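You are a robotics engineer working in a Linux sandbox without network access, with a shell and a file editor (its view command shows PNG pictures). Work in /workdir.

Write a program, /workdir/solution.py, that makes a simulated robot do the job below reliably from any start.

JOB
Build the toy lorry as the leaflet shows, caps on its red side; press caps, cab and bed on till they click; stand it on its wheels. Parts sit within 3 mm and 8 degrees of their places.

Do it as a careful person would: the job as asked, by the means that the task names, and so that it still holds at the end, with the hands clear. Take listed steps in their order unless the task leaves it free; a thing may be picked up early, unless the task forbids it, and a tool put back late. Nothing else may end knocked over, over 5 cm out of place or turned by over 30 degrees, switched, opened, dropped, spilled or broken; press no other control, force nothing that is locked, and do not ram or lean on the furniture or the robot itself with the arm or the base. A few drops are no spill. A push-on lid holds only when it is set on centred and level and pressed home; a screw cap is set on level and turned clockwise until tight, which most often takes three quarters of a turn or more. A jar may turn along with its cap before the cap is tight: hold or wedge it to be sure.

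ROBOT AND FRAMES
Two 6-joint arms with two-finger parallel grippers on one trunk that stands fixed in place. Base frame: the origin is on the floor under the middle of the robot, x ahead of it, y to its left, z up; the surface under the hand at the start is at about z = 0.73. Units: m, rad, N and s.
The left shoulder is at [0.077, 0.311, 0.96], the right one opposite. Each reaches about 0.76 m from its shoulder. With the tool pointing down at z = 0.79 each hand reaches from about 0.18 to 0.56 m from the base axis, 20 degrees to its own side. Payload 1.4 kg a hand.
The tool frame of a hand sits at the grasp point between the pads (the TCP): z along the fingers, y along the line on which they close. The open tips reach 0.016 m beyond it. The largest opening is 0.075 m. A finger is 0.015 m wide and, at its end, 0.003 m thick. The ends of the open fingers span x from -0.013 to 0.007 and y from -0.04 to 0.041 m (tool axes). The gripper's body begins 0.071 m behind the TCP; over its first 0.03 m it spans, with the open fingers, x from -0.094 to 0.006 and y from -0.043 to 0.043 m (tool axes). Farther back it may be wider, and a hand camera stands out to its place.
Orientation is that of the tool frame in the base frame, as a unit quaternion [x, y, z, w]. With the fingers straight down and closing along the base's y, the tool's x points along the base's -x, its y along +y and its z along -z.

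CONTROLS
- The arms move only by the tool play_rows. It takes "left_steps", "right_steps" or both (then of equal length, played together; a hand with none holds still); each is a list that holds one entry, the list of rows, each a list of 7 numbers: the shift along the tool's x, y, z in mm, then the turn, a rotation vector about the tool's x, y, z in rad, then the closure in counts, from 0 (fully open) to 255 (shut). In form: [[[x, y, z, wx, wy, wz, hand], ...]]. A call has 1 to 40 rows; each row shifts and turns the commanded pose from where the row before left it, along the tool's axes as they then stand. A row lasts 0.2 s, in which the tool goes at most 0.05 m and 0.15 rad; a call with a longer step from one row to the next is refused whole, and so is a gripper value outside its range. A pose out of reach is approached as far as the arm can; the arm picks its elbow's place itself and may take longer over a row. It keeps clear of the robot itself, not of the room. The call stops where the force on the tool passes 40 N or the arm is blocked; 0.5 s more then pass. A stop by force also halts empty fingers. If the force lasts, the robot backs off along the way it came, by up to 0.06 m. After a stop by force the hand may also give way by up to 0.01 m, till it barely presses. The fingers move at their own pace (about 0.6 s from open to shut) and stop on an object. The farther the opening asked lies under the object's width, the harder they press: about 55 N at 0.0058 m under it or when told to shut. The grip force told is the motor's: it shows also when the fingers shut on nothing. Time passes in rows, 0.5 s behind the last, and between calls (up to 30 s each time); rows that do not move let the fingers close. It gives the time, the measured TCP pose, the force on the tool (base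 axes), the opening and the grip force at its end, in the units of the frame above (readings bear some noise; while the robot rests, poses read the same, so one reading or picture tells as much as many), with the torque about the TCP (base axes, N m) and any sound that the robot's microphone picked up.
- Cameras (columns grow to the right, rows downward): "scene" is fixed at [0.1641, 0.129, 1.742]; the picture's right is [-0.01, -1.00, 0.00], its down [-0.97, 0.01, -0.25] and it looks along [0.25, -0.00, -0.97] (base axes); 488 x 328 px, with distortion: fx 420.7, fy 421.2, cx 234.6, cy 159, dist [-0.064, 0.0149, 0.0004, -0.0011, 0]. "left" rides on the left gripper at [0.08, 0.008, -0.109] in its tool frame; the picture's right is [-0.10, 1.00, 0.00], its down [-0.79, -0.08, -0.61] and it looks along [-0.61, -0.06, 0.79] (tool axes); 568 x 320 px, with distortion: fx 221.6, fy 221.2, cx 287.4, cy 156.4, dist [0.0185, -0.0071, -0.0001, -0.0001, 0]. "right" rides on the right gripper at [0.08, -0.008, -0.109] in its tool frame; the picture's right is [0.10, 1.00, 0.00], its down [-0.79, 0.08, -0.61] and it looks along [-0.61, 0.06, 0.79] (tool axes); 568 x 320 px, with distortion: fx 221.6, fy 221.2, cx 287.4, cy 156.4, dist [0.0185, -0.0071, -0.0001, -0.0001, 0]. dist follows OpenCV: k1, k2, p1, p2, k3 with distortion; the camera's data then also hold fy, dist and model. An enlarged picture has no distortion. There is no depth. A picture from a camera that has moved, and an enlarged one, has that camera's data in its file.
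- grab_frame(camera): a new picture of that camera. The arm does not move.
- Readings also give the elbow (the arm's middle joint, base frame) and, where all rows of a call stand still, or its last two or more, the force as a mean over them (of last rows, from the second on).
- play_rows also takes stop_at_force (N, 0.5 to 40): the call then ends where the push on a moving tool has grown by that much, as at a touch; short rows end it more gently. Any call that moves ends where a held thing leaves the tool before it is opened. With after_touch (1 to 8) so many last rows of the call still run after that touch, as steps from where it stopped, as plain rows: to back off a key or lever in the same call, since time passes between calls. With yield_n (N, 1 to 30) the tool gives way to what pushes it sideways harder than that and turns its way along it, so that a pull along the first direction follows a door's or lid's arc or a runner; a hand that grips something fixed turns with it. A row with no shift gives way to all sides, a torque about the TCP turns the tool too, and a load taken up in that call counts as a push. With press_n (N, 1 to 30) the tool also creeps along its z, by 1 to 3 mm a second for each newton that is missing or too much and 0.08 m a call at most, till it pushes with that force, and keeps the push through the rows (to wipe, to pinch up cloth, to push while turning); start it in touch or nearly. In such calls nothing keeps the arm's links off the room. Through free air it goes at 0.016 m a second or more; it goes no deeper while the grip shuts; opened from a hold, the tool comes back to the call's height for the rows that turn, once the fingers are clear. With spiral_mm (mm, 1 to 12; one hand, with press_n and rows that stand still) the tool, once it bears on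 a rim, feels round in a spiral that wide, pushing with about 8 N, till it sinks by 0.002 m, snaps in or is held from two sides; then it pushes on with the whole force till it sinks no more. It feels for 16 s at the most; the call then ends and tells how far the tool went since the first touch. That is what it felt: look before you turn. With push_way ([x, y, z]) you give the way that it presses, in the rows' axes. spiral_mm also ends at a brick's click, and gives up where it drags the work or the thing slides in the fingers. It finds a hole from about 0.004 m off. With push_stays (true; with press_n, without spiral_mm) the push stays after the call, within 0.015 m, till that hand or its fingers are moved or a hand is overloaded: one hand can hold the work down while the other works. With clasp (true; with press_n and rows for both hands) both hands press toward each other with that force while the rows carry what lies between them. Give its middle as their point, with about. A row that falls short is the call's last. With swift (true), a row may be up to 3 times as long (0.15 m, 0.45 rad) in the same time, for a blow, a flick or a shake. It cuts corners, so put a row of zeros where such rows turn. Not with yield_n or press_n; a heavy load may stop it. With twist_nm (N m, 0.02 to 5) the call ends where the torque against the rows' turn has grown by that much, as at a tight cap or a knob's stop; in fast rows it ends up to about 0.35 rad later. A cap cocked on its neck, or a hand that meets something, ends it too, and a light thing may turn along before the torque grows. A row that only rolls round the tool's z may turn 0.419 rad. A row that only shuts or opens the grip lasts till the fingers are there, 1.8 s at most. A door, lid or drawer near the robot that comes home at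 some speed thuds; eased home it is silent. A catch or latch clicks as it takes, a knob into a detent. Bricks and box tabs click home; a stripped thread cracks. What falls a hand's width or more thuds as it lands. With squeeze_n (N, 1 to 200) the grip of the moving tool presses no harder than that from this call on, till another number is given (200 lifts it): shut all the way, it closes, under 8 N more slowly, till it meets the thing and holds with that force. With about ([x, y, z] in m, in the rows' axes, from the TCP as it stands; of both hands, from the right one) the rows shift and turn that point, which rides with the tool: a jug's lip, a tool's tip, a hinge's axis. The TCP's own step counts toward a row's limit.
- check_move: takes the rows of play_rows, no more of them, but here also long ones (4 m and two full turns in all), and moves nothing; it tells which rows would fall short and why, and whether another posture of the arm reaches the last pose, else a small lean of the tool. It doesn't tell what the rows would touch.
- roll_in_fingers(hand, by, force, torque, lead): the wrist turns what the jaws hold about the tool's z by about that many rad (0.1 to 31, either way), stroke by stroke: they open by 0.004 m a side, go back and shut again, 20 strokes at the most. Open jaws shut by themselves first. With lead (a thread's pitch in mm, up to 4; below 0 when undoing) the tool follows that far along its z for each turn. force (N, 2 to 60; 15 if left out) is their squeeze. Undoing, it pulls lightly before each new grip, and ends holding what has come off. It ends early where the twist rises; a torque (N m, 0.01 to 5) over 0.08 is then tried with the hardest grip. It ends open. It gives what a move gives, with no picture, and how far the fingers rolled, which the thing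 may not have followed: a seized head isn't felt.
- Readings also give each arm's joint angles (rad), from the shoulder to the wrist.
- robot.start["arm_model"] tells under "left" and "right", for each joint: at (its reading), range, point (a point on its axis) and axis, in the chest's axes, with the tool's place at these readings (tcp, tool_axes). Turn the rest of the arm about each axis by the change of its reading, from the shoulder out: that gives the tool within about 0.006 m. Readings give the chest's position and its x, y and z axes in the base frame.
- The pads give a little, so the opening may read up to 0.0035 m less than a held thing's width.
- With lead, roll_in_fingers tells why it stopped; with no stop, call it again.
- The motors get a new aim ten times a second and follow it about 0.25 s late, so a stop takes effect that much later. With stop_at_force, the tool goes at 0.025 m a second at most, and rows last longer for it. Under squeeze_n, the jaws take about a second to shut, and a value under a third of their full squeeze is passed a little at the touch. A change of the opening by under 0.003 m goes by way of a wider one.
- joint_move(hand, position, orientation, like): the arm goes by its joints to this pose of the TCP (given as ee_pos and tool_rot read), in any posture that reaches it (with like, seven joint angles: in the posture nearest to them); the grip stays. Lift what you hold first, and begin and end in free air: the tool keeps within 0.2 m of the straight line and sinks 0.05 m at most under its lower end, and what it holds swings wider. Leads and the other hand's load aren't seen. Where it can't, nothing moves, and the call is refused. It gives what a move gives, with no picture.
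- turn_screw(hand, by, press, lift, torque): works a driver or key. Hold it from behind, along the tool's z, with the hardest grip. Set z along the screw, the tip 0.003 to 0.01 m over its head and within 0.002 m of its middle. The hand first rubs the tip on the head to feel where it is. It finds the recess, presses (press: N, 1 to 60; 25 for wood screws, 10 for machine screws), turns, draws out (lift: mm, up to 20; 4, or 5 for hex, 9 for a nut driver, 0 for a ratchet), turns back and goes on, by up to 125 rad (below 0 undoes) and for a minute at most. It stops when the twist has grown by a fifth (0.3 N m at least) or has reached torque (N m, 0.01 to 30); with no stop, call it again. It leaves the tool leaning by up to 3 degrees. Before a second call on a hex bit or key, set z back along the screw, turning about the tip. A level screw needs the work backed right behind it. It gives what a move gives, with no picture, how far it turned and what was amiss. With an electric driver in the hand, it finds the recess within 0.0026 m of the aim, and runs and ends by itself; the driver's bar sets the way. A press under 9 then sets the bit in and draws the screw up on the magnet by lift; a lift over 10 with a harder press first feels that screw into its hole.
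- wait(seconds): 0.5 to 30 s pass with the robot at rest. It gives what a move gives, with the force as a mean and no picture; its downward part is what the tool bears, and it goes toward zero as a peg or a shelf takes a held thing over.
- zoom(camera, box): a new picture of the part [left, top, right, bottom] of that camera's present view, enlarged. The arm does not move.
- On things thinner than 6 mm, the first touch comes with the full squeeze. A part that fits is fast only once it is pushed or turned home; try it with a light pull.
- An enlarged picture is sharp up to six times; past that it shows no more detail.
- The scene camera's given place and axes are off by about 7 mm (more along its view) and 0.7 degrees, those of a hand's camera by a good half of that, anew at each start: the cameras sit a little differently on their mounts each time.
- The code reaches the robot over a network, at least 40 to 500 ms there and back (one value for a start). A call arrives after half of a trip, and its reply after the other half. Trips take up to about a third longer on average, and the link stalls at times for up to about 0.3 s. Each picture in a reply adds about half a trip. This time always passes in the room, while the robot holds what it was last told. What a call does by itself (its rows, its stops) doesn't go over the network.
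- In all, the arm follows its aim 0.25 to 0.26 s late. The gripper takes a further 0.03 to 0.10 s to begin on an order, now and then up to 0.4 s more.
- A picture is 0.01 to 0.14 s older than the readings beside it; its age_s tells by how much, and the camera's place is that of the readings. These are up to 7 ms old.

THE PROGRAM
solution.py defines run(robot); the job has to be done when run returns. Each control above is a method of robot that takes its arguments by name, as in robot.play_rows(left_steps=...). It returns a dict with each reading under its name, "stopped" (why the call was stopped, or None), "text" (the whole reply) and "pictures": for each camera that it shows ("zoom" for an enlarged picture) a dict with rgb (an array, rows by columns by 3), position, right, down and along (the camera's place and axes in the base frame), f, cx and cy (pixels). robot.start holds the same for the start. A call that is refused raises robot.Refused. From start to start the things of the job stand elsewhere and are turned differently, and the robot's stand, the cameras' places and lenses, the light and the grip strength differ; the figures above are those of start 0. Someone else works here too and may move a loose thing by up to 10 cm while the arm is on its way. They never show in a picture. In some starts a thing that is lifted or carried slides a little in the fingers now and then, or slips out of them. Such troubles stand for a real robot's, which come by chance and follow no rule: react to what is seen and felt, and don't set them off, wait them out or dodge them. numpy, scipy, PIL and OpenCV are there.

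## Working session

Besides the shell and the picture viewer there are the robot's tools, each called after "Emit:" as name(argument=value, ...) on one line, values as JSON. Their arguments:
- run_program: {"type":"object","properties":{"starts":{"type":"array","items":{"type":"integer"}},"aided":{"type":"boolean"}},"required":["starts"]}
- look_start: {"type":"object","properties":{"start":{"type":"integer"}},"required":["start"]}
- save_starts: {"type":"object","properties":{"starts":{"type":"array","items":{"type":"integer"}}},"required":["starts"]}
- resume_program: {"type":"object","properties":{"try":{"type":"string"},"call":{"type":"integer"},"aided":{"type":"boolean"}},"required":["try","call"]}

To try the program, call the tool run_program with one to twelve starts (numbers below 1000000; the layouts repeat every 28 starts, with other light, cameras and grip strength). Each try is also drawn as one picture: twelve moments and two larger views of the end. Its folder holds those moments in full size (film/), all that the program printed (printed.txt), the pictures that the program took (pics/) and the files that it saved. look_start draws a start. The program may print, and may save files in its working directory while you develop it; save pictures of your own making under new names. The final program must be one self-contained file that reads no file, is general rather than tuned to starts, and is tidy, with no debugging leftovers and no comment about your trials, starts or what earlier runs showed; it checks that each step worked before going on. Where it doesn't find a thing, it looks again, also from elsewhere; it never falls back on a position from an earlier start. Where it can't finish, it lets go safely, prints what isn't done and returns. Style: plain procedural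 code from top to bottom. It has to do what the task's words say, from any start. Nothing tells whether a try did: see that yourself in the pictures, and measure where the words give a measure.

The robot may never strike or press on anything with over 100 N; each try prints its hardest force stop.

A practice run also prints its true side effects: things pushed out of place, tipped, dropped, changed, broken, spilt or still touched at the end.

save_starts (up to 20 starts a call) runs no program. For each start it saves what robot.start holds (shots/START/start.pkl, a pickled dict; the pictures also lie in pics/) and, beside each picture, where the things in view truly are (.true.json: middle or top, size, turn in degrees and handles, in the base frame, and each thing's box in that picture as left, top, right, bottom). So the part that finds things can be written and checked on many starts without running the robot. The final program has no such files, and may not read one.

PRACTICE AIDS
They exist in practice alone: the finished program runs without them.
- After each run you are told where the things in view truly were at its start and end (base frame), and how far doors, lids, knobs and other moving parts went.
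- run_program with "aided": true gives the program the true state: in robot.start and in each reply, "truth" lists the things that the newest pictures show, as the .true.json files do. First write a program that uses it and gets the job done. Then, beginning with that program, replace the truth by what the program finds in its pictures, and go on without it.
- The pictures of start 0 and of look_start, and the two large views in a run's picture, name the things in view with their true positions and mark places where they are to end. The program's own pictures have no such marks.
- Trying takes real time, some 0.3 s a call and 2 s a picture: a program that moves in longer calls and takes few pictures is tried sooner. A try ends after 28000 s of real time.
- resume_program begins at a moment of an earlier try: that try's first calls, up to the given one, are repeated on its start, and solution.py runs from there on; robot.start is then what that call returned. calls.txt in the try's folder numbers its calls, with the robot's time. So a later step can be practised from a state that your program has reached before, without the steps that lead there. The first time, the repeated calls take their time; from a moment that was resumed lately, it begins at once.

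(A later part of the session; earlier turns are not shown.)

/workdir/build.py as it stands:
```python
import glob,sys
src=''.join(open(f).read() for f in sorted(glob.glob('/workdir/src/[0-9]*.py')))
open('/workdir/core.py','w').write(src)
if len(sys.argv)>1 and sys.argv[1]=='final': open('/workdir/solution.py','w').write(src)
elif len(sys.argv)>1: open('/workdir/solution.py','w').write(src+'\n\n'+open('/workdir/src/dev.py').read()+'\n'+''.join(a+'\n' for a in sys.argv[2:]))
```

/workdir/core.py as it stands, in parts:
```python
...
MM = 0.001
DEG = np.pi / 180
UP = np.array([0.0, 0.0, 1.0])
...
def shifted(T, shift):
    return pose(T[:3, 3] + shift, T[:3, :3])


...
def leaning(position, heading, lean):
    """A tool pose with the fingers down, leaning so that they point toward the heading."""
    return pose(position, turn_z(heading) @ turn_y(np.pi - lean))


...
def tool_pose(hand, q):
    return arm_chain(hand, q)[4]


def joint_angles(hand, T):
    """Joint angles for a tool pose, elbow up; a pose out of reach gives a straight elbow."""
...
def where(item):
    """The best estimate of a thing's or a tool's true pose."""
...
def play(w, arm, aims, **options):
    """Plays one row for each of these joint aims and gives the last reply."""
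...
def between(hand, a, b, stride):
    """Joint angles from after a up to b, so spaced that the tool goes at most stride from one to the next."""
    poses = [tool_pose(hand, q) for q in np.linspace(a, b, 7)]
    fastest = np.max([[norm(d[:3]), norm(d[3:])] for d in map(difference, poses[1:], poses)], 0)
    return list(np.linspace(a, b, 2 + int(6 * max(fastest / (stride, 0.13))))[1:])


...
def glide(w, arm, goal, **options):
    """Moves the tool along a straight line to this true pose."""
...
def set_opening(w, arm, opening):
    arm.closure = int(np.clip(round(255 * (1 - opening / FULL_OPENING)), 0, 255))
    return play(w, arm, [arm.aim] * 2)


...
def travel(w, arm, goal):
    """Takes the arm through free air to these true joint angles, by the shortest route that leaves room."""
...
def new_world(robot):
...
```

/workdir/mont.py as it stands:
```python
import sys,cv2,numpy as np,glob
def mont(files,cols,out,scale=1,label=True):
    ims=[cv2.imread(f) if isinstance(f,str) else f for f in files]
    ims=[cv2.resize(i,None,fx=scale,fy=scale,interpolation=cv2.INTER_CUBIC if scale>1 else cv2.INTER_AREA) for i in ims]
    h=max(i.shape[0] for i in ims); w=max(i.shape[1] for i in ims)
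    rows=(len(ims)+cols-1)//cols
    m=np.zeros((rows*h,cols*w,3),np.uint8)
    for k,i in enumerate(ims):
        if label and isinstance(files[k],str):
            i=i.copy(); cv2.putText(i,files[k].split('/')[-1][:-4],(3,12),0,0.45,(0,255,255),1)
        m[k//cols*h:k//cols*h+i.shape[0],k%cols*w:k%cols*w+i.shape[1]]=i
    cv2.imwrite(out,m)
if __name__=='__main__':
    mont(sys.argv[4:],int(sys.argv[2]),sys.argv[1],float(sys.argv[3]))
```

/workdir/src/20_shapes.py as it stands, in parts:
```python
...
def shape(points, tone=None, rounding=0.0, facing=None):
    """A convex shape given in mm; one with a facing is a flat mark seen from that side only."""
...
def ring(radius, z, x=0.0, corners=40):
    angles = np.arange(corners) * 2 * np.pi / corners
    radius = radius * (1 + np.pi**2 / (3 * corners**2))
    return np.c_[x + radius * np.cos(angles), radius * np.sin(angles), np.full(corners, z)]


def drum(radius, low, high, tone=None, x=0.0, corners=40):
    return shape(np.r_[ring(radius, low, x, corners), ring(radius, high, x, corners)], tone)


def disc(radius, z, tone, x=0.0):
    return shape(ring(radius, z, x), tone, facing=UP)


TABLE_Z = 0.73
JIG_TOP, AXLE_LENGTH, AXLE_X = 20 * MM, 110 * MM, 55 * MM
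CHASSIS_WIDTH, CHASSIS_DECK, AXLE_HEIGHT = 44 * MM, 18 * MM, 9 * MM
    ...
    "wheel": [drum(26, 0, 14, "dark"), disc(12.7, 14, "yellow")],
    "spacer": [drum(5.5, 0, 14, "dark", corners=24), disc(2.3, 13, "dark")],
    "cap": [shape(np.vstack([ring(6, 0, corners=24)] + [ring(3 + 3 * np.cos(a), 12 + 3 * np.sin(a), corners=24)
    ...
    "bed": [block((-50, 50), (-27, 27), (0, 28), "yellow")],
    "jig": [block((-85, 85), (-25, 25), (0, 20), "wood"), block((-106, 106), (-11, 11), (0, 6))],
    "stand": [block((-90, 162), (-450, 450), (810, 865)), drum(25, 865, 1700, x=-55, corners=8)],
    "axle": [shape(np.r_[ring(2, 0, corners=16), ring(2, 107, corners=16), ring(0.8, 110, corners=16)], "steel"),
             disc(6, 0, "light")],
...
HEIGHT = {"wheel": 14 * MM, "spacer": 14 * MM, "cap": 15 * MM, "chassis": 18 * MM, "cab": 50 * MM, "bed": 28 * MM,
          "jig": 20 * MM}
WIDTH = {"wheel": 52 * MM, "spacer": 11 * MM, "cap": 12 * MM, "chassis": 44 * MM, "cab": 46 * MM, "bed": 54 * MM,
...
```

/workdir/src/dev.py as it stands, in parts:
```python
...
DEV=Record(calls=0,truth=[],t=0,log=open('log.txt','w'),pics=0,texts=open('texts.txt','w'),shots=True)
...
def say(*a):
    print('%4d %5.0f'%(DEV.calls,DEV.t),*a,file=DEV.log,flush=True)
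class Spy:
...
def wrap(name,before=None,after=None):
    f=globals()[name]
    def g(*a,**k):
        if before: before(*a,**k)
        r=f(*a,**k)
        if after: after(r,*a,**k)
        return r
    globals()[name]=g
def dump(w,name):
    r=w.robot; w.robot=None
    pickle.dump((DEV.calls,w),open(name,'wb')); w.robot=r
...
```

```bash
cd /workdir; cat runs/015_start0/log.txt | cut -c1-260
```

```text
  38    40 SURVEY whe20(378,51) bed18(310,-41) cha18(546,-79) jig20(488,62) whe12(451,499) whe12(373,289) whe10(271,370) cab12(322,168) lea0(615,76) cap6(459,-185) cap5(224,-122) spa7(513,189) spa5(318,448) spa5(280,289) spa6(535,256)
  38    40 STEP wheel
  38    40 PICK wheel left [378.2  51.2 730. ] lean 30 q [-37.1  33.4 122.9  -6.1   4.    6.9]
  47    60  align h14 miss [-1.1  1.2  1.2] [ 0.4 -0.2  0.3] F [-0.9 -0.3 -1. ]  | whe+0.99/2.0
  49    61  align h3 miss [-5.6  1.9 -7. ] [ 0.8  1.3 -0.3] F [-0.4  0.9  0.2]  | whe+1.00/3.3
  53    64  align h0 miss [ 0.2 -0.7 -0.3] [-0.5 -0.4  0.1] F [ 1.1 -1.1 -1. ]  | whe+0.99/1.4
  56    68  held 50.7 [-0.5 -0.   0.6] [ 0.1 -0.7 -0.1] (np.float64(0.9633699633699634), np.float64(0.8307617980422681), np.float64(0.8666666666666667))
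  56    68 PUT wheel
  61    72  align h128 miss [-1.6  0.8 -1.6] [ 0.   0.1 -0.1] F [ 1.  -1.5  0.7]  sd[0.5 0.4 0.5] err[ 2.5 -0.8 -0.4] tilt0/0 | whe+0.98/0.4 cha+0.89/1.1 axl+0.92/1.9 cap+1.00/0.4
  63    74  align h119 miss [-0.8  0.   0. ] [ 0.   0.1 -0.1] F [-0.7  0.   0.6]  sd[0.4 0.3 0.5] err[ 2.7 -1.1 -1. ] tilt0/0 | whe+0.99/0.2 cha+0.91/1.0 axl+0.89/1.2 cap+1.00/0.6
  65    76  align h114 miss [-0.5  0.1 -0.1] [-0.1 -0.3 -0.2] F [-0.1 -0.1  0.6]  sd[0.4 0.3 0.4] err[ 2.3 -1.1 -0.9] tilt0/0 | whe+0.99/0.2 cha+0.95/0.8 axl+0.94/1.1 cap+1.00/0.8
  67    77  align h102 miss [-0.5 -0.3 -0.1] [0.  0.1 0.2] F [ 0.1 -0.1  0.6]  sd[0.4 0.3 0.4] err[ 1.3 -0.8 -0.8] tilt0/1 | whe+0.98/0.4 cha+0.98/0.7 axl+0.93/1.1 cap+1.00/0.4
  69    80  align h13 miss [-1.8 -0.8 -3.1] [ 0.3  0.5 -0.1] F [-1.6  1.4  0.9]  sd[1.4 1.4 1.6] err[ 1.8  1.6 -1.9] tilt1/2 | whe+0.82/0.4
  72    85  done whe-0.65/2.3 axl+0.75/0.7 cpu 17
  72    85 STEP wheel
  72    85 PICK wheel left [372.4 289.  730. ] lean 20 q [ -2.1  24.5 135.5   0.1  -0.7  -2. ]
  78    93  align h14 miss [-1.7 -0.9 -2.6] [-0.1  0.7  0.1] F [-0.1 -0.2  1.3]  | whe+1.00/1.4
  80    95  align h3 miss [ 1.4 -0.5  0.4] [ 0.  -0.1  0.1] F [-0.3 -0.3  1.1]  | whe+1.00/1.6
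  84    98  align h0 miss [ 1.2 -0.5  1.2] [-0.  -0.3 -0. ] F [-0.4 -0.7  0.7]  | whe+1.00/1.9
  87   102  held 50.7 [-2.1  0.  -0.5] [ 0.  -0.3  0.1] (np.float64(0.9409448818897638), np.float64(1.576170512744448), np.float64(0.8466666666666667))
  87   102 PUT wheel
  92   107  align h128 miss [-1.2  0.8 -0.8] [ 0.1 -0.2  0.3] F [-1.   0.5 -0.2]  sd[0.4 0.3 0.5] err[ 1.2 -0.9 -0.2] tilt0/0 | whe+0.67/0.6 cha+1.00/1.4 jig+0.97/0.7 whe+0.94/0.3 axl+0.78/0.4 axl+0.91/0.4
  96   110  align h119 miss [-1.7  1.2 -1.5] [ 0.2  0.3 -0.1] F [ 0.8 -0.3  0.3]  sd[0.4 0.3 0.4] err[ 1.8 -0.3  0.5] tilt1/0 | whe+0.77/0.5 cha+0.99/0.9 jig+0.99/0.7 whe+0.96/0.3 axl+0.83/0.5 axl+0.91/0.4 spa+1.00/0.7
  98   111  align h114 miss [-0.3 -0.  -0.1] [-0.1  0.1  0.1] F [-2.1  0.4 -0.2]  sd[0.4 0.3 0.4] err[ 1.3 -0.9  0.1] tilt1/0 | whe+0.70/1.0 cha+1.00/0.7 jig+0.99/0.8 whe+0.95/0.2 axl+0.78/0.6 axl+0.89/0.5 spa+1.00/0.5
 100   113  align h102 miss [ 0.4 -0.2 -2.4] [-0.1  0.2  0. ] F [-1.4  0.3  0.4]  sd[0.3 0.3 0.4] err[ 0.6 -0.8  0.4] tilt1/1 | whe+0.67/0.8 cha+0.92/0.7 jig+0.97/1.0 whe+0.95/0.3 axl+0.80/0.4 axl+0.96/0.9 spa+1.00/0.9
 102   116  align h25 miss [-0.4  0.4 -0. ] [ 0.  -0.1 -0.2] F [-0.2 -0.1 -0.7]  sd[0.3 0.2 0.4] err[ 0.3 -0.4  0. ] tilt0/0 | whe+0.88/0.8 jig+0.69/3.0 whe+0.77/0.7 spa+1.00/1.4
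 105   120  done jig+0.77/1.5 whe+0.65/1.7 axl+0.76/1.6 cpu 23
 105   120 STEP spacer
 105   120 PICK spacer left [513.2 188.9 730. ] lean 20 q [-14.9  49.2  88.5  24.8  -9.8 -28.3]
 111   128  align h14 miss [ 0.1 -1.4  0.3] [ 0.   0.5 -0.4] F [0.9 0.5 0.7]  | spa+0.67/1.2
 113   130  align h3 miss [ 1.1 -1.   1.4] [-0.1 -0.5  0.1] F [-1.1  0.5  0.2]  | spa+0.69/1.8
 117   132  align h0 miss [1.2 0.3 0.2] [-0.2  0.   0. ] F [-0.4  0.1 -0.5]  | spa+0.69/1.2
 120   135  held 10.1 [-2.1 -0.  -0.6] [ 0.1  0.8 -0. ] (np.float64(0.9107142857142857), np.float64(2.73956806732362), np.float64(0.47058823529411764))
 120   135 PUT spacer
 127   142  align h114 miss [1.5 0.  3.5] [-0.3 -0.5  0.4] F [ 1.6 -1.9  0.7]  sd[0.5 0.3 0.5] err[ 3.3 -2.  -1.5] tilt1/0 | whe-0.61/2.3 cha+0.93/2.0 axl+0.83/0.6 spa+0.93/0.3
 131   145  align h105 miss [ 1.1 -1.5  5.6] [-0.4 -0.6 -0.3] F [ 3.2 -2.2  0.3]  sd[0.4 0.3 0.4] err[ 2.7 -1.4 -1.6] tilt1/0 | whe-0.64/1.4 cha+0.99/1.1 axl+0.79/0.3 spa+0.96/0.4
 137   150  align h100 miss [-0.4 -0.5 -0.1] [-0.   0.  -0.1] F [ 3.7 -1.7 -0.3]  sd[0.4 0.3 0.4] err[ 3.3 -1.5 -0.9] tilt2/0 | whe-0.63/1.1 cha+0.97/0.9 axl+0.77/0.2 spa+0.93/0.3
 139   151  align h88 miss [-4.   2.2 -6.1] [ 0.7  1.  -0.1] F [ 2.8 -1.9  1.6]  sd[0.4 0.3 0.4] err[ 5.2 -2.3 -1.8] tilt3/2 | whe-0.64/1.5 cha+0.97/1.2 axl+0.88/0.5 spa+1.00/0.3
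 141   154  align h7 miss [-13.6   9.1 -77.7] [3.8 5.3 0.4] F [-6.8  5.  21.8]  sd[0.5 0.3 0.5] err[ 9.5 -5.9 -2.8] tilt8/7 | whe-0.44/1.3 cha+0.93/3.4 axl+0.77/2.4 spa+1.00/0.7
 142   156 STOPPED stopped in row 2 (left hand): the force on the tool passed its limit at 40 N (the readings are from after the stop); the commanded pose is now the measured one
 144   159  done whe-0.61/2.2 spa+0.86/1.4 cpu 29
 144   159 STEP spacer
 144   159 PICK spacer left [535.2 256.3 730. ] lean 20 q [-5.5 50.3 86.5 23.2 -1.9 -5.1]
 150   166  align h14 miss [-0.5  0.2 -4.5] [-0.   0.5 -0.3] F [ 0.1 -0.1  1. ]  | spa+0.76/1.7
 152   168  align h3 miss [-0.2  1.2  0.6] [-0.1  0.2  0.2] F [1.1 0.2 0.7]  | spa+0.67/1.0
 158   172  align h0 miss [0.9 0.3 2.1] [ 0.1 -0.1  0. ] F [ 1.4 -0.8  1.5]  | spa+0.66/1.0
 161   175  held 10.1 [-2.5  0.  -2. ] [ 0.   0.4 -0. ] (np.float64(0.9821428571428571), np.float64(2.8474400917804377), np.float64(0.47058823529411764))
 161   175 PUT spacer
 168   181  align h114 miss [-0.8 -0.3  0.1] [-0.1 -0.2 -0. ] F [ 0.1 -0.2  0.5]  sd[0.4 0.3 0.4] err[0.7 0.3 0.9] tilt1/0 | whe+0.74/1.5 cha+0.88/0.7 jig+0.98/0.8 whe-0.65/0.6 axl+0.77/0.3 axl+0.91/0.5 spa+0.81/0.3 spa+1.00/0.5
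 170   183  align h105 miss [-0.7 -0.2  0.5] [-0.2 -0.2 -0.1] F [ 1.8 -0.3  0.8]  sd[0.4 0.3 0.4] err[ 0.7 -0.7  0.4] tilt1/0 | whe+0.73/0.5 cha+0.88/0.5 jig+0.95/1.1 whe-0.64/0.9 axl+0.79/0.4 axl+0.83/0.3 spa+0.83/0.4 spa+1.00/0.3
 178   188  align h100 miss [-0.8  0.1 -2.1] [ 0.   0.1 -0.1] F [ 0.9 -0.5  0.3]  sd[0.4 0.3 0.4] err[ 0.8 -0.1  1.1] tilt2/0 | whe+0.68/0.3 cha+0.95/0.5 jig+0.98/0.7 whe-0.65/0.4 axl+0.75/0.2 axl+0.81/0.6 spa+0.78/0.2 spa+1.00/0.3
 180   190  align h88 miss [-1.1  0.2 -4.8] [ 0.2  0.6 -0.1] F [-0.2  0.2  0. ]  sd[0.4 0.3 0.4] err[ 0.1 -0.2  0.9] tilt2/0 | whe+0.69/0.6 cha+0.95/0.5 jig+0.98/0.8 whe+0.67/0.8 axl+0.83/0.4 axl+0.85/0.0 spa+0.76/0.1 spa+1.00/0.3
 182   193  align h7 miss [-0.7  0.1 -3.9] [ 0.1  0.4 -0.1] F [-0.6  0.4  2.9]  sd[0.4 0.3 0.4] err[-0.3 -0.1  1.9] tilt2/0 | whe+0.76/2.2
 185   198  done whe-0.56/1.1 spa+0.76/1.1 cpu 36
```

```bash
cd /workdir
ls runs/015_start0 | tr '\n' ' ' | head -c 1500; python3 mont.py v/m.png 2 1.3 runs/015_start0/o0{058,059,065,117,122,137}.jpg
```

```text
calls.txt film film.png log.txt o0015.jpg o0017.jpg o0019.jpg o0021.jpg o0023.jpg o0025.jpg o0028.jpg o0030.jpg o0032.jpg o0034.jpg o0036.jpg o0038.jpg o0042.jpg o0045.jpg o0047.jpg o0049.jpg o0051.jpg o0053.jpg o0058.jpg o0059.jpg o0061.jpg o0063.jpg o0065.jpg o0067.jpg o0069.jpg o0072.jpg o0075.jpg o0078.jpg o0080.jpg o0082.jpg o0084.jpg o0089.jpg o0090.jpg o0092.jpg o0094.jpg o0096.jpg o0098.jpg o0100.jpg o0102.jpg o0105.jpg o0108.jpg o0111.jpg o0113.jpg o0115.jpg o0117.jpg o0122.jpg o0123.jpg o0125.jpg o0127.jpg o0129.jpg o0131.jpg o0133.jpg o0135.jpg o0137.jpg o0139.jpg o0141.jpg o0144.jpg o0147.jpg o0150.jpg o0152.jpg o0154.jpg o0156.jpg o0158.jpg o0163.jpg o0164.jpg o0166.jpg o0168.jpg o0170.jpg o0172.jpg o0174.jpg o0176.jpg o0178.jpg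 o0180.jpg o0182.jpg o0185.jpg pics printed.txt solution.py texts.txt w0038.pkl w0056.pkl w0072.pkl w0087.pkl w0105.pkl w0120.pkl w0144.pkl w0161.pkl 
```

View /workdir/v/m.png

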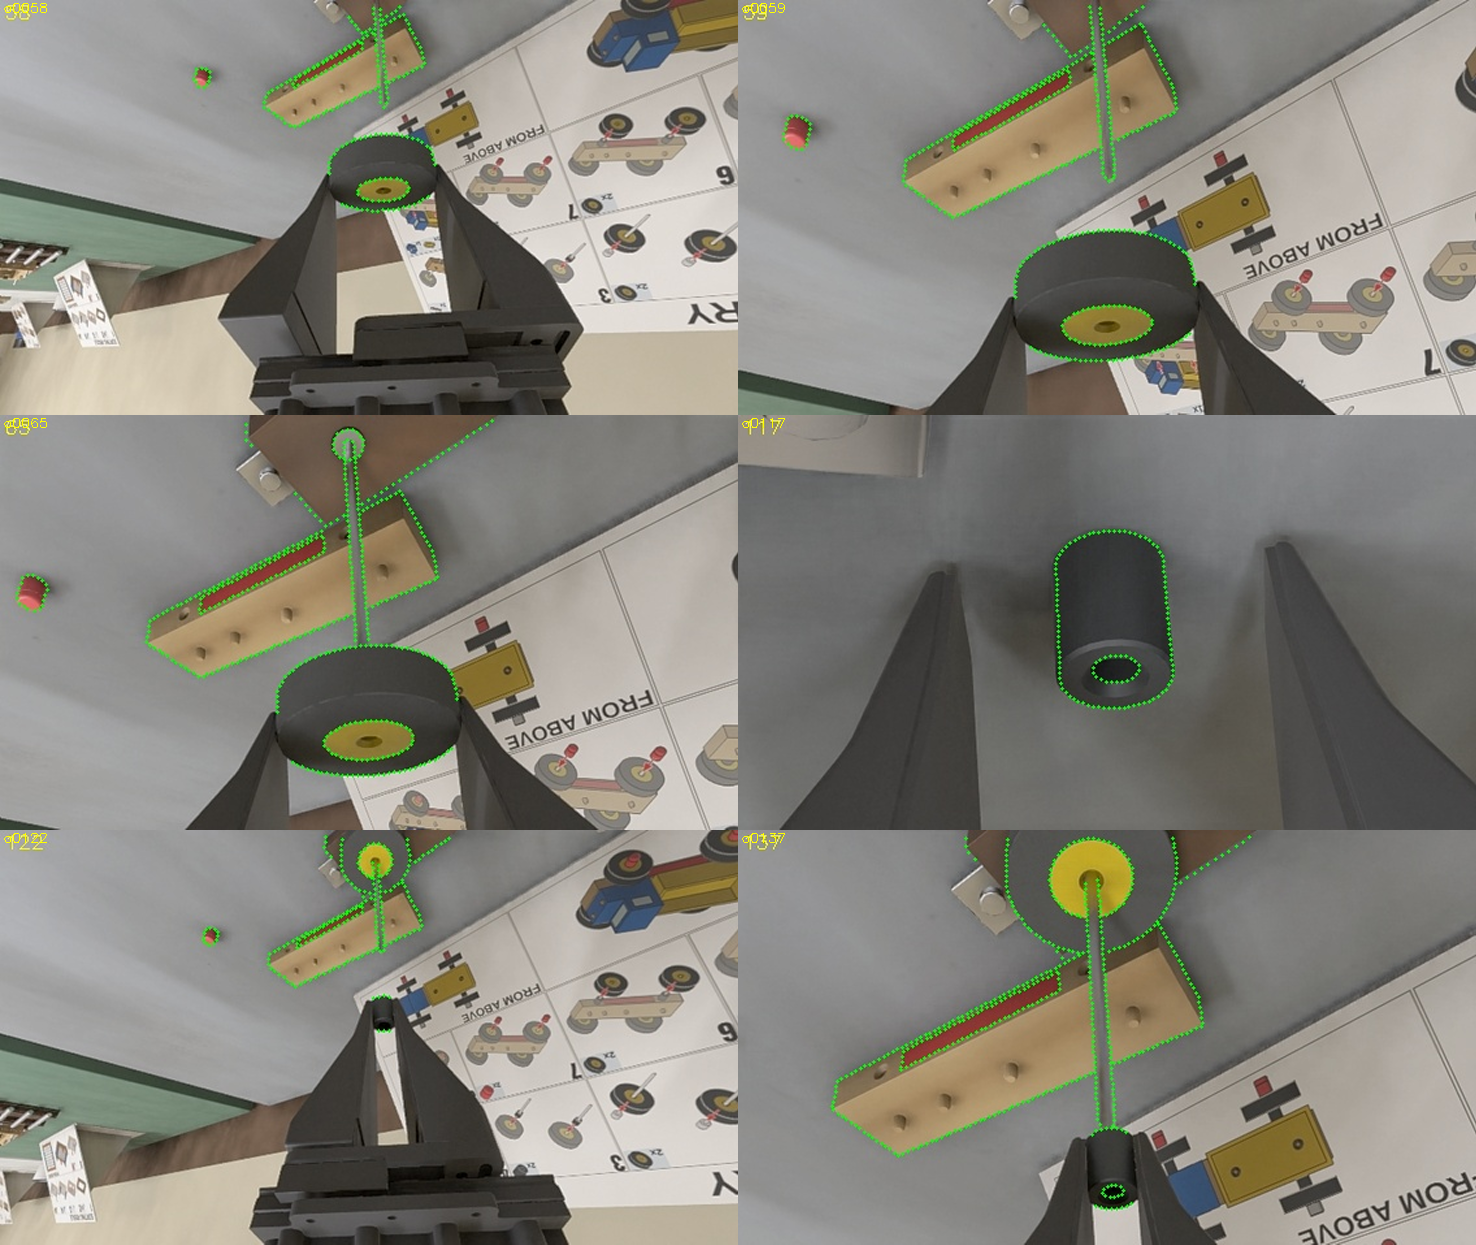

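```bash
cd /workdir && ls runs/015_start0/pics | sed -n '1,12p;60,66p'; cat runs/015_start0/pics/137_zoom.json | head -c 900; echo; ls runs/015_start0/pics | wc -l; sed -n '/^141 /,/^143 /p' runs/015_start0/texts.txt | head -70
```

```text
000_left.json
000_left.png
000_right.json
000_right.png
000_scene.json
000_scene.png
002_left.json
002_left.png
003_right.json
003_right.png
007_zoom.json
007_zoom.png
069_zoom.png
070_zoom.json
070_zoom.png
073_zoom.json
073_zoom.png
075_zoom.json
075_zoom.png

184cat: runs/015_start0/pics/137_zoom.json: No such file or directory
```

```bash
cd /workdir && python3 mont.py v/m.png 2 1.3 runs/015_start0/o0{072,105,141,144,182,185}.jpg
```

```text
(no output)
```

View /workdir/v/m.png

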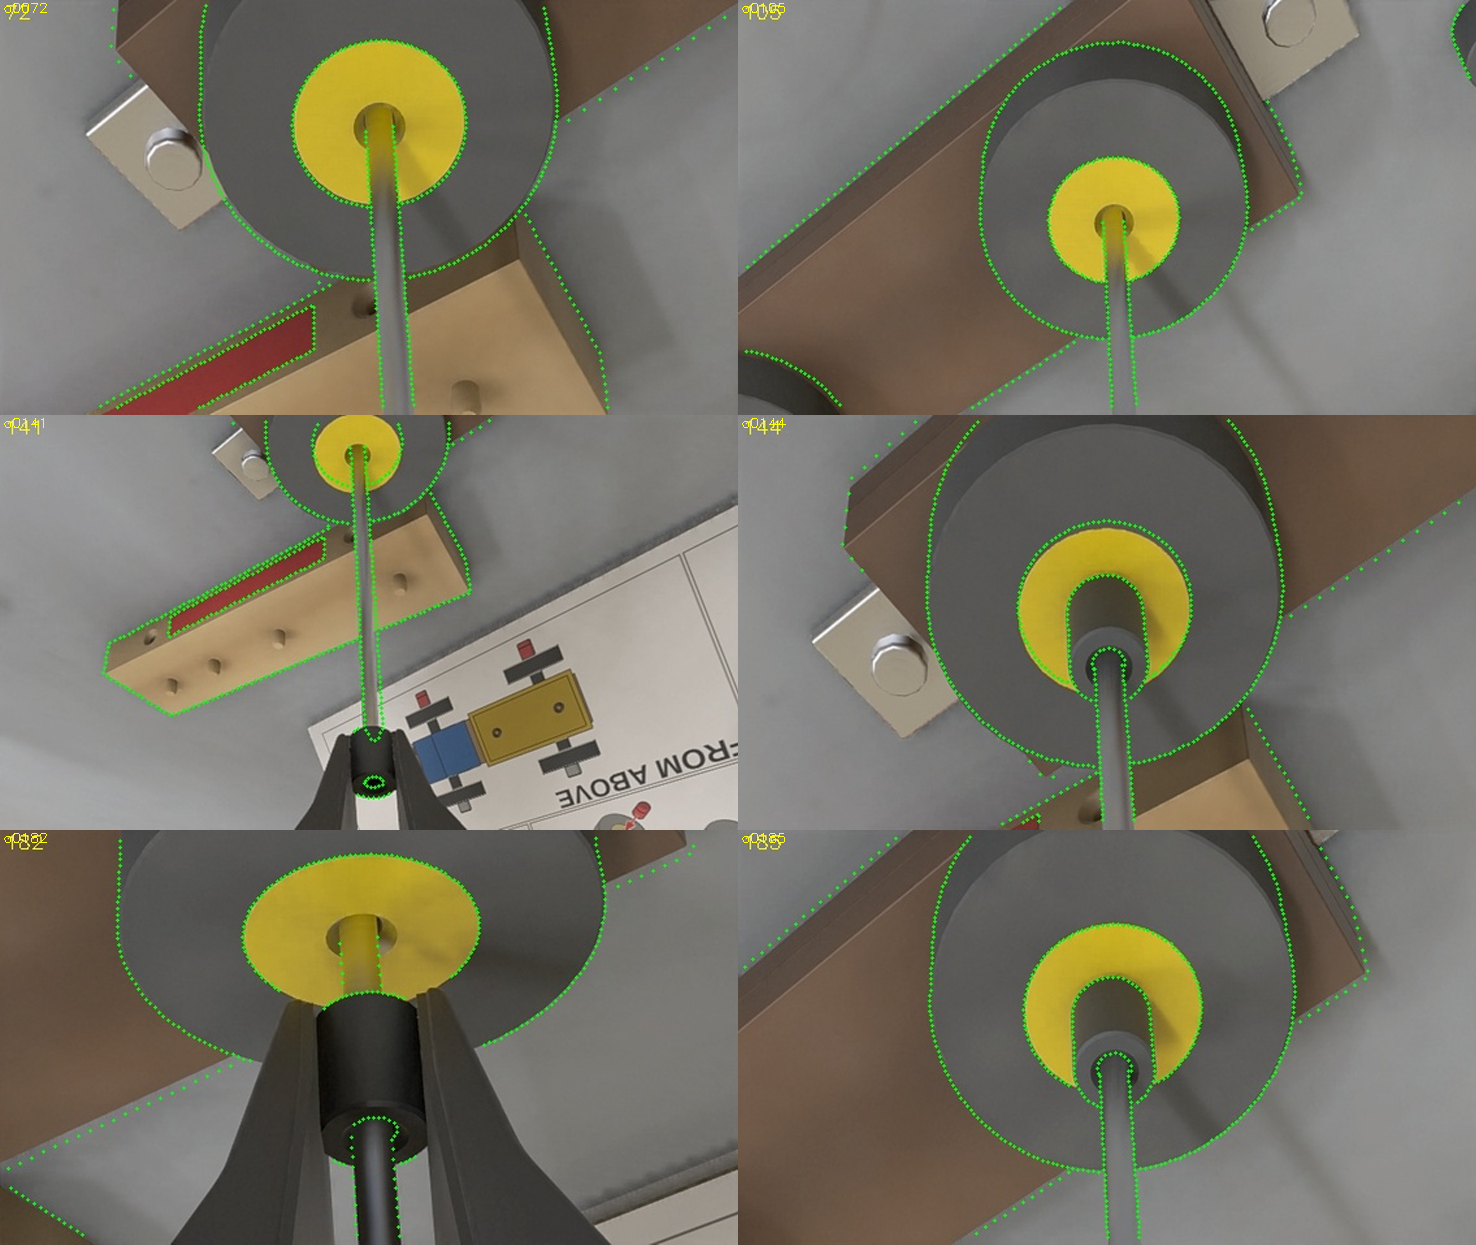

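```bash
cd /workdir && ls runs/015_start0/pics | grep png | tr '\n' ' '; echo; cat runs/015_start0/pics/070_zoom.json | head -c 700; echo; wc runs/015_start0/texts.txt; grep -n "^14[12] " -A22 runs/015_start0/texts.txt | head -60 | cut -c1-250
```

```text
000_left.png 000_right.png 000_scene.png 002_left.png 003_right.png 007_zoom.png 008_zoom.png 013_zoom.png 014_zoom.png 017_zoom.png 020_zoom.png 022_zoom.png 025_zoom.png 027_zoom.png 029_zoom.png 033_zoom.png 035_zoom.png 038_zoom.png 040_zoom.png 042_zoom.png 045_zoom.png 050_zoom.png 052_zoom.png 054_zoom.png 056_zoom.png 059_zoom.png 061_zoom.png 063_zoom.png 067_zoom.png 069_zoom.png 070_zoom.png 073_zoom.png 075_zoom.png 077_zoom.png 079_zoom.png 082_zoom.png 085_zoom.png 090_zoom.png 091_zoom.png 093_zoom.png 095_zoom.png 098_zoom.png 100_zoom.png 104_zoom.png 106_zoom.png 107_zoom.png 109_zoom.png 112_zoom.png 114_zoom.png 116_zoom.png 118_zoom.png 121_zoom.png 124_zoom.png 128_zoom.png 129_zoom.png 131_zoom.png 134_zoom.png 136_zoom.png 138_zoom.png 141_zoom.png 144_zoom.png 145_zoom.png 147_zoom.png 149_zoom.png 151_zoom.png 153_zoom.png 156_zoom.png 158_zoom.png 160_zoom.png 162_zoom.png 164_zoom.png 168_zoom.png 171_zoom.png 172_zoom.png 175_zoom.png 177_zoom.png 179_zoom.png 181_zoom.png 183_zoom.png 187_zoom.png 189_zoom.png 190_zoom.png 192_zoom.png 194_zoom.png 196_zoom.png 199_zoom.png 201_zoom.png 203_zoom.png 205_zoom.png 207_zoom.png 209_zoom.png 213_zoom.png 
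{"position": [0.3844, 0.0692, 0.9774], "right": [0.5696, 0.8204, 0.0506], "down": [0.2529, -0.2334, 0.9389], "along": [0.782, -0.5221, -0.3404], "f": 380.3, "cx": 270.7, "cy": 266.7, "age_s": 0.107}
 1996 10194 79100 runs/015_start0/texts.txt
1484:142 play_rows {} t: 156.1
1485-left_ee_pos: [0.4912, 0.0002, 0.7935]
1486-left_tool_rot: [0.256, 0.945, -0.054, 0.197]
1487-left_contact_force: [1.2, -0.4, 1.4]
1488-left_mean force: [-2.89, 1.45, 12.17]
1489-left_moment: [0.02, 0.01, 0.05]
1490-left_width: 0.0215
1491-left_grip_force: 0.0
1492-left_joint angles: [0.611, 0.935, 0.0, 1.222, 0.574, 1.602, 0.075]
1493-left_elbow: [0.2501, 0.1671, 1.1169]
1494-right_ee_pos: [0.2956, -0.4728, 1.0328]
1495-right_tool_rot: [0.301, 0.942, -0.042, 0.143]
1496-right_contact_force: [-0.5, 0.3, 0.1]
1497-right_mean force: [0.45, -0.27, 0.02]
1498-right_moment: [-0.01, 0.03, 0.0]
1499-right_width: 0.0
1500-right_grip_force: 40.4
1501-right_joint angles: [-0.637, -0.012, 0.0, 1.618, 1.237, 1.559, -0.017]
1502-right_elbow: [0.0732, -0.31, 1.224]
1503-left joints allow a turn about the tool's z of: [2.094, -1.92]
1504-chest position: [-0.0002, -0.0, 0.9601]
1505-chest axes: [[1.0, 0.0, 0.0], [0.0, 1.0, 0.0], [0.0, 0.0, 1.0]]
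1506-stops so far: 1, the hardest at 40 N
```

```bash
cd /workdir && python3 - <<'E'
import re,glob,cv2,numpy as np
from mont import mont
calls=[int(l.split()[0]) for l in open('runs/015_start0/calls.txt') if 'zoom' in l]
pics=sorted(glob.glob('runs/015_start0/pics/*_zoom.png')); M=dict(zip(calls,pics))
def crop(c,x,y,w,h,s,g=0.55):
    im=cv2.imread(M[c])[y:y+h,x:x+w]; im=(255*(im/255)**g).astype(np.uint8); return cv2.resize(im,None,fx=s,fy=s,interpolation=cv2.INTER_CUBIC)
mont([crop(117,200,70,180,170,4),crop(72,50,60,240,170,3),crop(65,190,0,144,100,5),crop(182,200,100,180,170,4)],2,'v/m.png')
E
```

```text
(no output)
```

View /workdir/v/m.png

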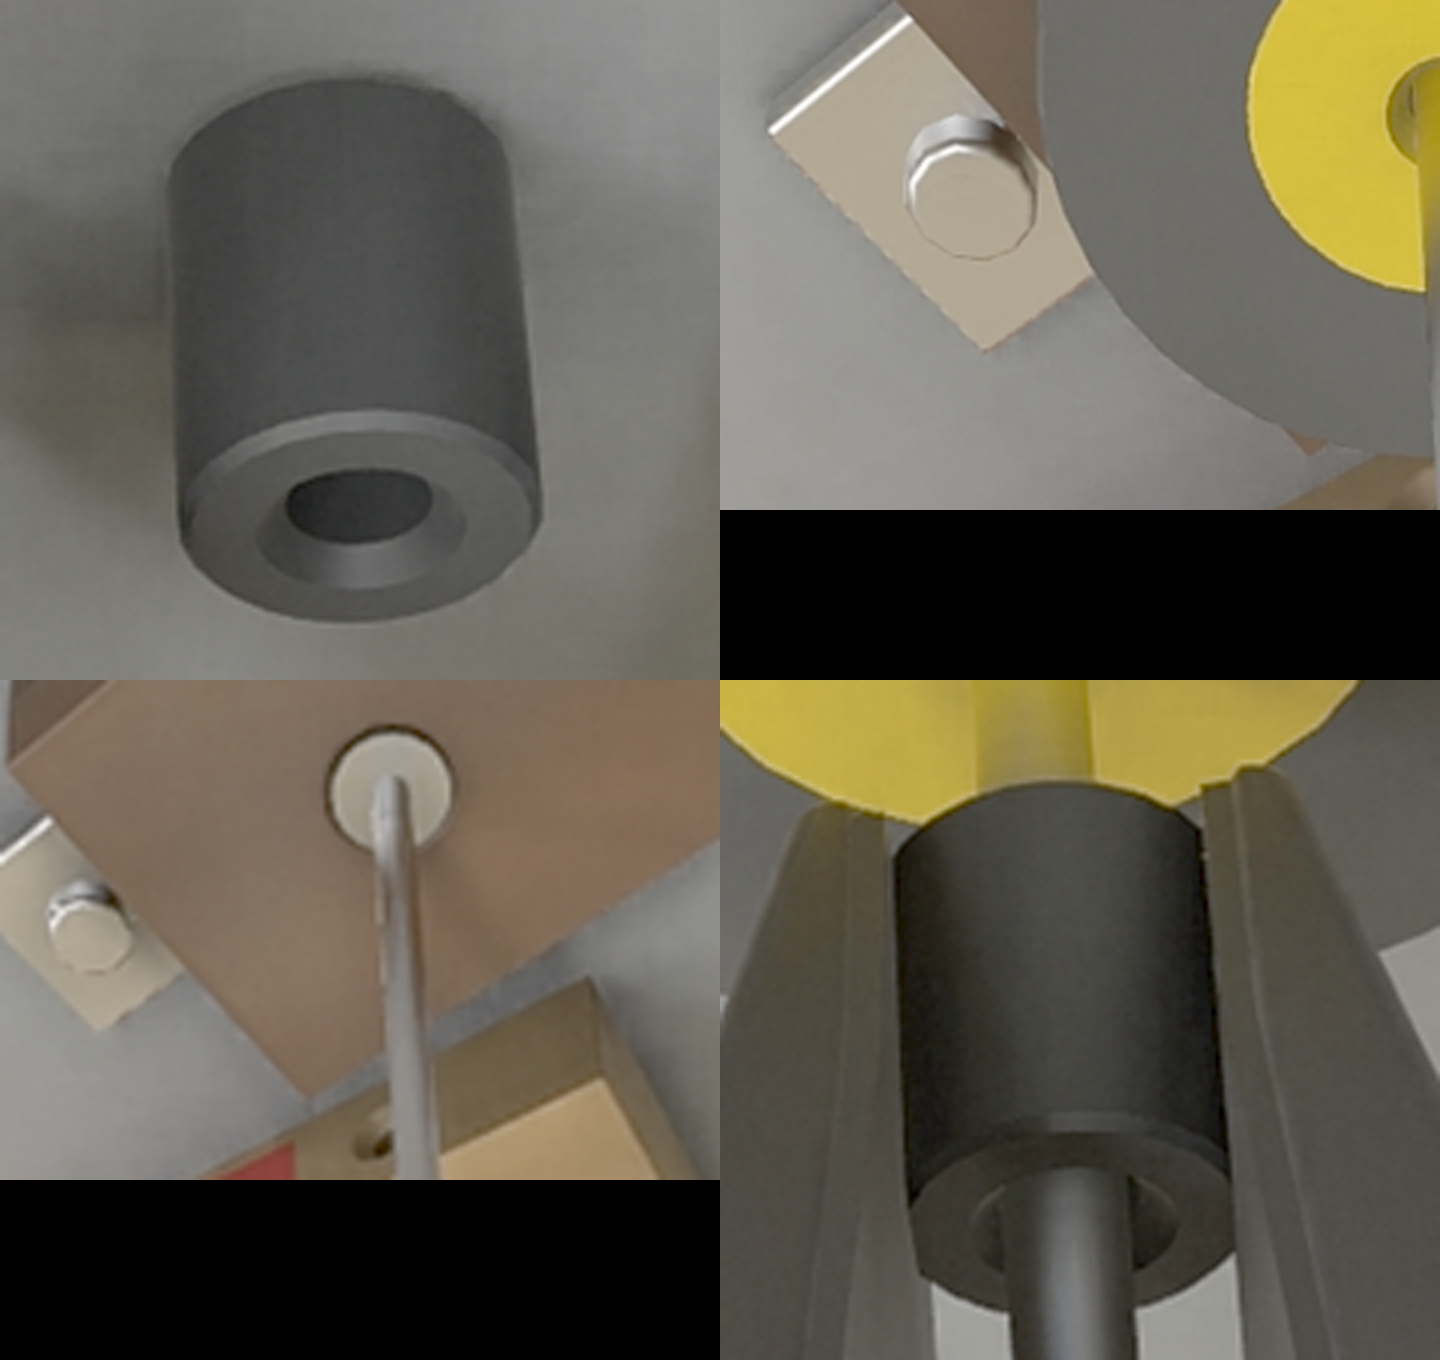

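```bash
cd /workdir && python3 - <<'E'
def sub(f,a,b,n=1):
    s=open(f).read(); assert a in s,(f,a); open(f,'w').write(s.replace(a,b,n))
sub('src/20_shapes.py','JIG_TOP, AXLE_LENGTH, AXLE_X = 20 * MM, 110 * MM, 55 * MM','JIG_TOP, AXLE_LENGTH, AXLE_X = 18 * MM, 112 * MM, 55 * MM')
sub('src/20_shapes.py','''[drum(5.5, 0, 14, "dark", corners=24), disc(2.3, 13, "dark")]''','''[shape(np.vstack([ring(r, z, corners=24) for r, z in ((5.15, 0), (5.5, 0.35), (5.5, 13.65), (5.15, 14))]),
                     "dark")]''')
sub('src/20_shapes.py','(-25, 25), (0, 20), "wood")','(-25, 25), (0, 18), "wood")')
sub('src/20_shapes.py','ring(2, 107, corners=16), ring(0.8, 110, corners=16)','ring(2, 109, corners=16), ring(0.8, 112, corners=16)')
sub('src/20_shapes.py','"jig": 20 * MM}','"jig": JIG_TOP}')
s=open('src/dev.py').read()
s+='''
EV=[]
def _play(r,w,arm,aims,**k):
    EV.append(dict(e='play',call=DEV.calls,hand=arm.hand,aim=np.array(aims[-1]),n=len(aims),q=arm.q,F=arm.force,M=np.array(r[arm.hand+'_moment']),mean=r.get(arm.hand+'_mean force'),opening=arm.opening,k=k,way=arm.way,stopped=r['stopped'],qs={h:a.q for h,a in w.arms.items()}))
    pickle.dump(EV,open('ev.pkl','wb'))
wrap('play',after=_play)
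def _pv(v,w,arm,about=None): EV.append(dict(e='view',call=DEV.calls,hand=arm.hand,q=v.q,f=v.f,centre=v.centre,opening=v.opening,gains=arm.gains,truth=DEV.truth))
wrap('picture',after=_pv)
def _th(w,arm,thing,grip): EV.append(dict(e='hold',call=DEV.calls,hand=arm.hand,kind=thing.kind,T=where(thing),grip=grip.T))
wrap('take_hold',before=_th)
def _seat(w,thing,parent,T,dev): EV.append(dict(e='seat',call=DEV.calls,kind=thing.kind,parent=(parent.kind,where(parent)),was=where(thing),T=T,dev=dev))
wrap('seat',before=_seat)
'''
open('src/dev.py','w').write(s)
E
cat > p_stiff.py <<'E'
def run(robot):
    w=new_world(Spy(robot)); arm=w.arms['right']
    set_opening(w,arm,0)
    for p,hd,lean in [((0.36,-0.36),0,20),((0.52,-0.33),0.6,35)]:
        travel(w,arm,joint_angles('right',leaning((*p,0.81),hd,lean*DEG)))
        T=leaning((*p,0.79),hd,lean*DEG); glide(w,arm,T)
        rng=np.random.default_rng(1)
        for k in range(14):
            glide(w,arm,shifted(T,rng.normal(0,4,3)*MM))
        glide(w,arm,leaning((*p,0.735),hd,lean*DEG)); q0=arm.q
        for d in (20,40,60):
            play(w,arm,between('right',arm.aim,joint_angles('right',shifted(tool_pose('right',q0),-d*MM*UP)),0.02)); play(w,arm,[arm.aim]*3)
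        play(w,arm,between('right',arm.aim,q0,0.02))
        for f in (10,25):
            r=play(w,arm,[arm.aim]*15,press_n=f,push_way=(-where(arm)[2,:3]).tolist()); print(r['text'][-700:]); say(f,arm.force,(tool_pose('right',arm.q)-tool_pose('right',q0))[:3,3]/MM)
            play(w,arm,[arm.aim]*3); say(arm.force)
        glide(w,arm,T)
E
python3 build.py dev "$(cat p_stiff.py)"
```

```text
(no output)
```

Emit:
run_program(starts=[0])

```text
start 0: the program ran to its end; ended at 81 s after 62 calls; force stops 3, the hardest at 48 N; side effects: none; picture: runs/016_start0/film.png
truly, at the start (base frame, m): lorry chassis middle [0.557, -0.081, 0.742], turned -95.0 degrees; steel axle middle [0.5, 0.115, 0.799], turned -90.0 degrees; toy wheel middle [0.386, 0.287, 0.737], turned 50.0 degrees; short spacer middle [0.525, 0.187, 0.737], turned 155.0 degrees; toy wheel middle [0.464, 0.497, 0.737], turned -38.0 degrees; short spacer middle [0.331, 0.445, 0.737], turned -121.0 degrees; steel axle middle [0.5, 0.005, 0.799], turned -90.0 degrees; toy wheel middle [0.284, 0.368, 0.737], turned -120.0 degrees; short spacer middle [0.548, 0.253, 0.737], turned 114.0 degrees; toy wheel middle [0.39, 0.05, 0.737], turned -10.0 degrees; short spacer middle [0.293, 0.287, 0.737], turned 14.0 degrees; red cap middle [0.235, -0.123, 0.737], turned -151.0 degrees; red cap middle [0.47, -0.187, 0.737], turned 27.0 degrees; lorry cab middle [0.334, 0.167, 0.755], turned -44.0 degrees; load bed middle [0.321, -0.043, 0.744], turned -25.0 degrees
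truly, at the end (base frame, m): lorry chassis middle [0.557, -0.081, 0.742], turned -95.0 degrees; steel axle middle [0.5, 0.115, 0.799], turned -90.0 degrees; toy wheel middle [0.386, 0.287, 0.737], turned 50.0 degrees; short spacer middle [0.525, 0.187, 0.737], turned 155.0 degrees; toy wheel middle [0.464, 0.497, 0.737], turned -38.0 degrees; short spacer middle [0.331, 0.445, 0.737], turned -121.0 degrees; steel axle middle [0.5, 0.005, 0.799], turned -90.0 degrees; toy wheel middle [0.284, 0.368, 0.737], turned -120.0 degrees; short spacer middle [0.548, 0.253, 0.737], turned 114.0 degrees; toy wheel middle [0.39, 0.05, 0.737], turned -10.0 degrees; short spacer middle [0.293, 0.287, 0.737], turned 14.0 degrees; red cap middle [0.235, -0.123, 0.737], turned -151.0 degrees; red cap middle [0.47, -0.187, 0.737], turned 27.0 degrees; lorry cab middle [0.334, 0.167, 0.755], turned -44.0 degrees; load bed middle [0.321, -0.043, 0.744], turned -25.0 degrees
ight_moment: [0.02, 0.13, 0.04]
right_width: 0.0
right_grip_force: 0.1
right_joint angles: [-0.209, 0.426, 0.0, 2.374, 0.0, 1.497, -0.199]
right_elbow: [0.186, -0.327, 1.2009]
right joints allow a turn about the tool's z of: [2.269, -1.92]
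chest position: [-0.0004, 0.0001, 0.9601]
chest axes: [[1.0, 0.0, 0.0002], [0.0, 1.0, -0.0001], [-0.0002, 0.0001, 1.0]]
stops so far: 2, the hardest at 48 N
width: 0.0749
left_grip_force: 0.0
left_joint angles: [-0.588, 0.428, 0.0, 1.414, 1.286, 1.583, -0.585]
left_elbow: [0.168, 0.372, 1.2]
right_ee_pos: [0.3621, -0.3609, 0.7477]
right_tool_rot: [-0.001, 0.985, 0.0, 0.174]
right_contact_force: [-6.8, 1.1, 26.5]
right_mean force: [-6.42, 0.55, 24.74]
right_moment: [-0.01, 0.19, 0.03]
right_width: 0.0
right_grip_force: 0.0
right_joint angles: [-0.209, 0.429, 0.0, 2.375, -0.007, 1.497, -0.199]
right_elbow: [0.187, -0.3269, 1.2001]
right joints allow a turn about the tool's z of: [2.269, -1.92]
chest position: [-0.0006, 0.0003, 0.9601]
chest axes: [[1.0, 0.0, 0.0005], [0.0, 1.0, -0.0003], [-0.0005, 0.0003, 1.0]]
stops so far: 2, the hardest at 48 N
width: 0.0749
left_grip_force: 0.0
left_joint angles: [-0.588, 0.428, 0.0, 1.414, 1.286, 1.583, -0.585]
left_elbow: [0.168, 0.372, 1.2]
right_ee_pos: [0.5328, -0.3345, 0.7501]
right_tool_rot: [-0.278, 0.907, 0.083, 0.306]
right_contact_force: [-5.2, -0.5, 10.8]
right_mean force: [-4.78, -1.05, 9.82]
right_moment: [0.02, 0.09, 0.01]
right_width: 0.0
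right_grip_force: 0.0
right_joint angles: [-0.162, 0.773, 0.0, 1.805, 0.049, 1.161, -0.648]
right_elbow: [0.2616, -0.3331, 1.1489]
right joints allow a turn about the tool's z of: [2.793, -1.396]
chest position: [-0.0001, 0.0, 0.9599]
chest axes: [[1.0, 0.0, 0.0003], [0.0, 1.0, -0.0001], [-0.0003, 0.0001, 1.0]]
stops so far: 3, the hardest at 48 N
th: 0.0749
left_grip_force: 0.1
left_joint angles: [-0.588, 0.428, 0.0, 1.414, 1.286, 1.583, -0.585]
left_elbow: [0.168, 0.372, 1.2]
right_ee_pos: [0.5327, -0.3352, 0.7475]
right_tool_rot: [-0.276, 0.906, 0.088, 0.309]
right_contact_force: [-14.9, -2.2, 25.5]
right_mean force: [-13.2, -1.37, 22.69]
right_moment: [-0.03, 0.14, 0.03]
right_width: 0.0
right_grip_force: 0.0
right_joint angles: [-0.168, 0.782, 0.0, 1.805, 0.04, 1.148, -0.648]
right_elbow: [0.263, -0.334, 1.1473]
right joints allow a turn about the tool's z of: [2.793, -1.396]
chest position: [-0.0007, 0.0001, 0.9601]
chest axes: [[1.0, 0.0, 0.0008], [0.0, 1.0, -0.0002], [-0.0008, 0.0002, 1.0]]
stops so far: 3, the hardest at 48 N
```

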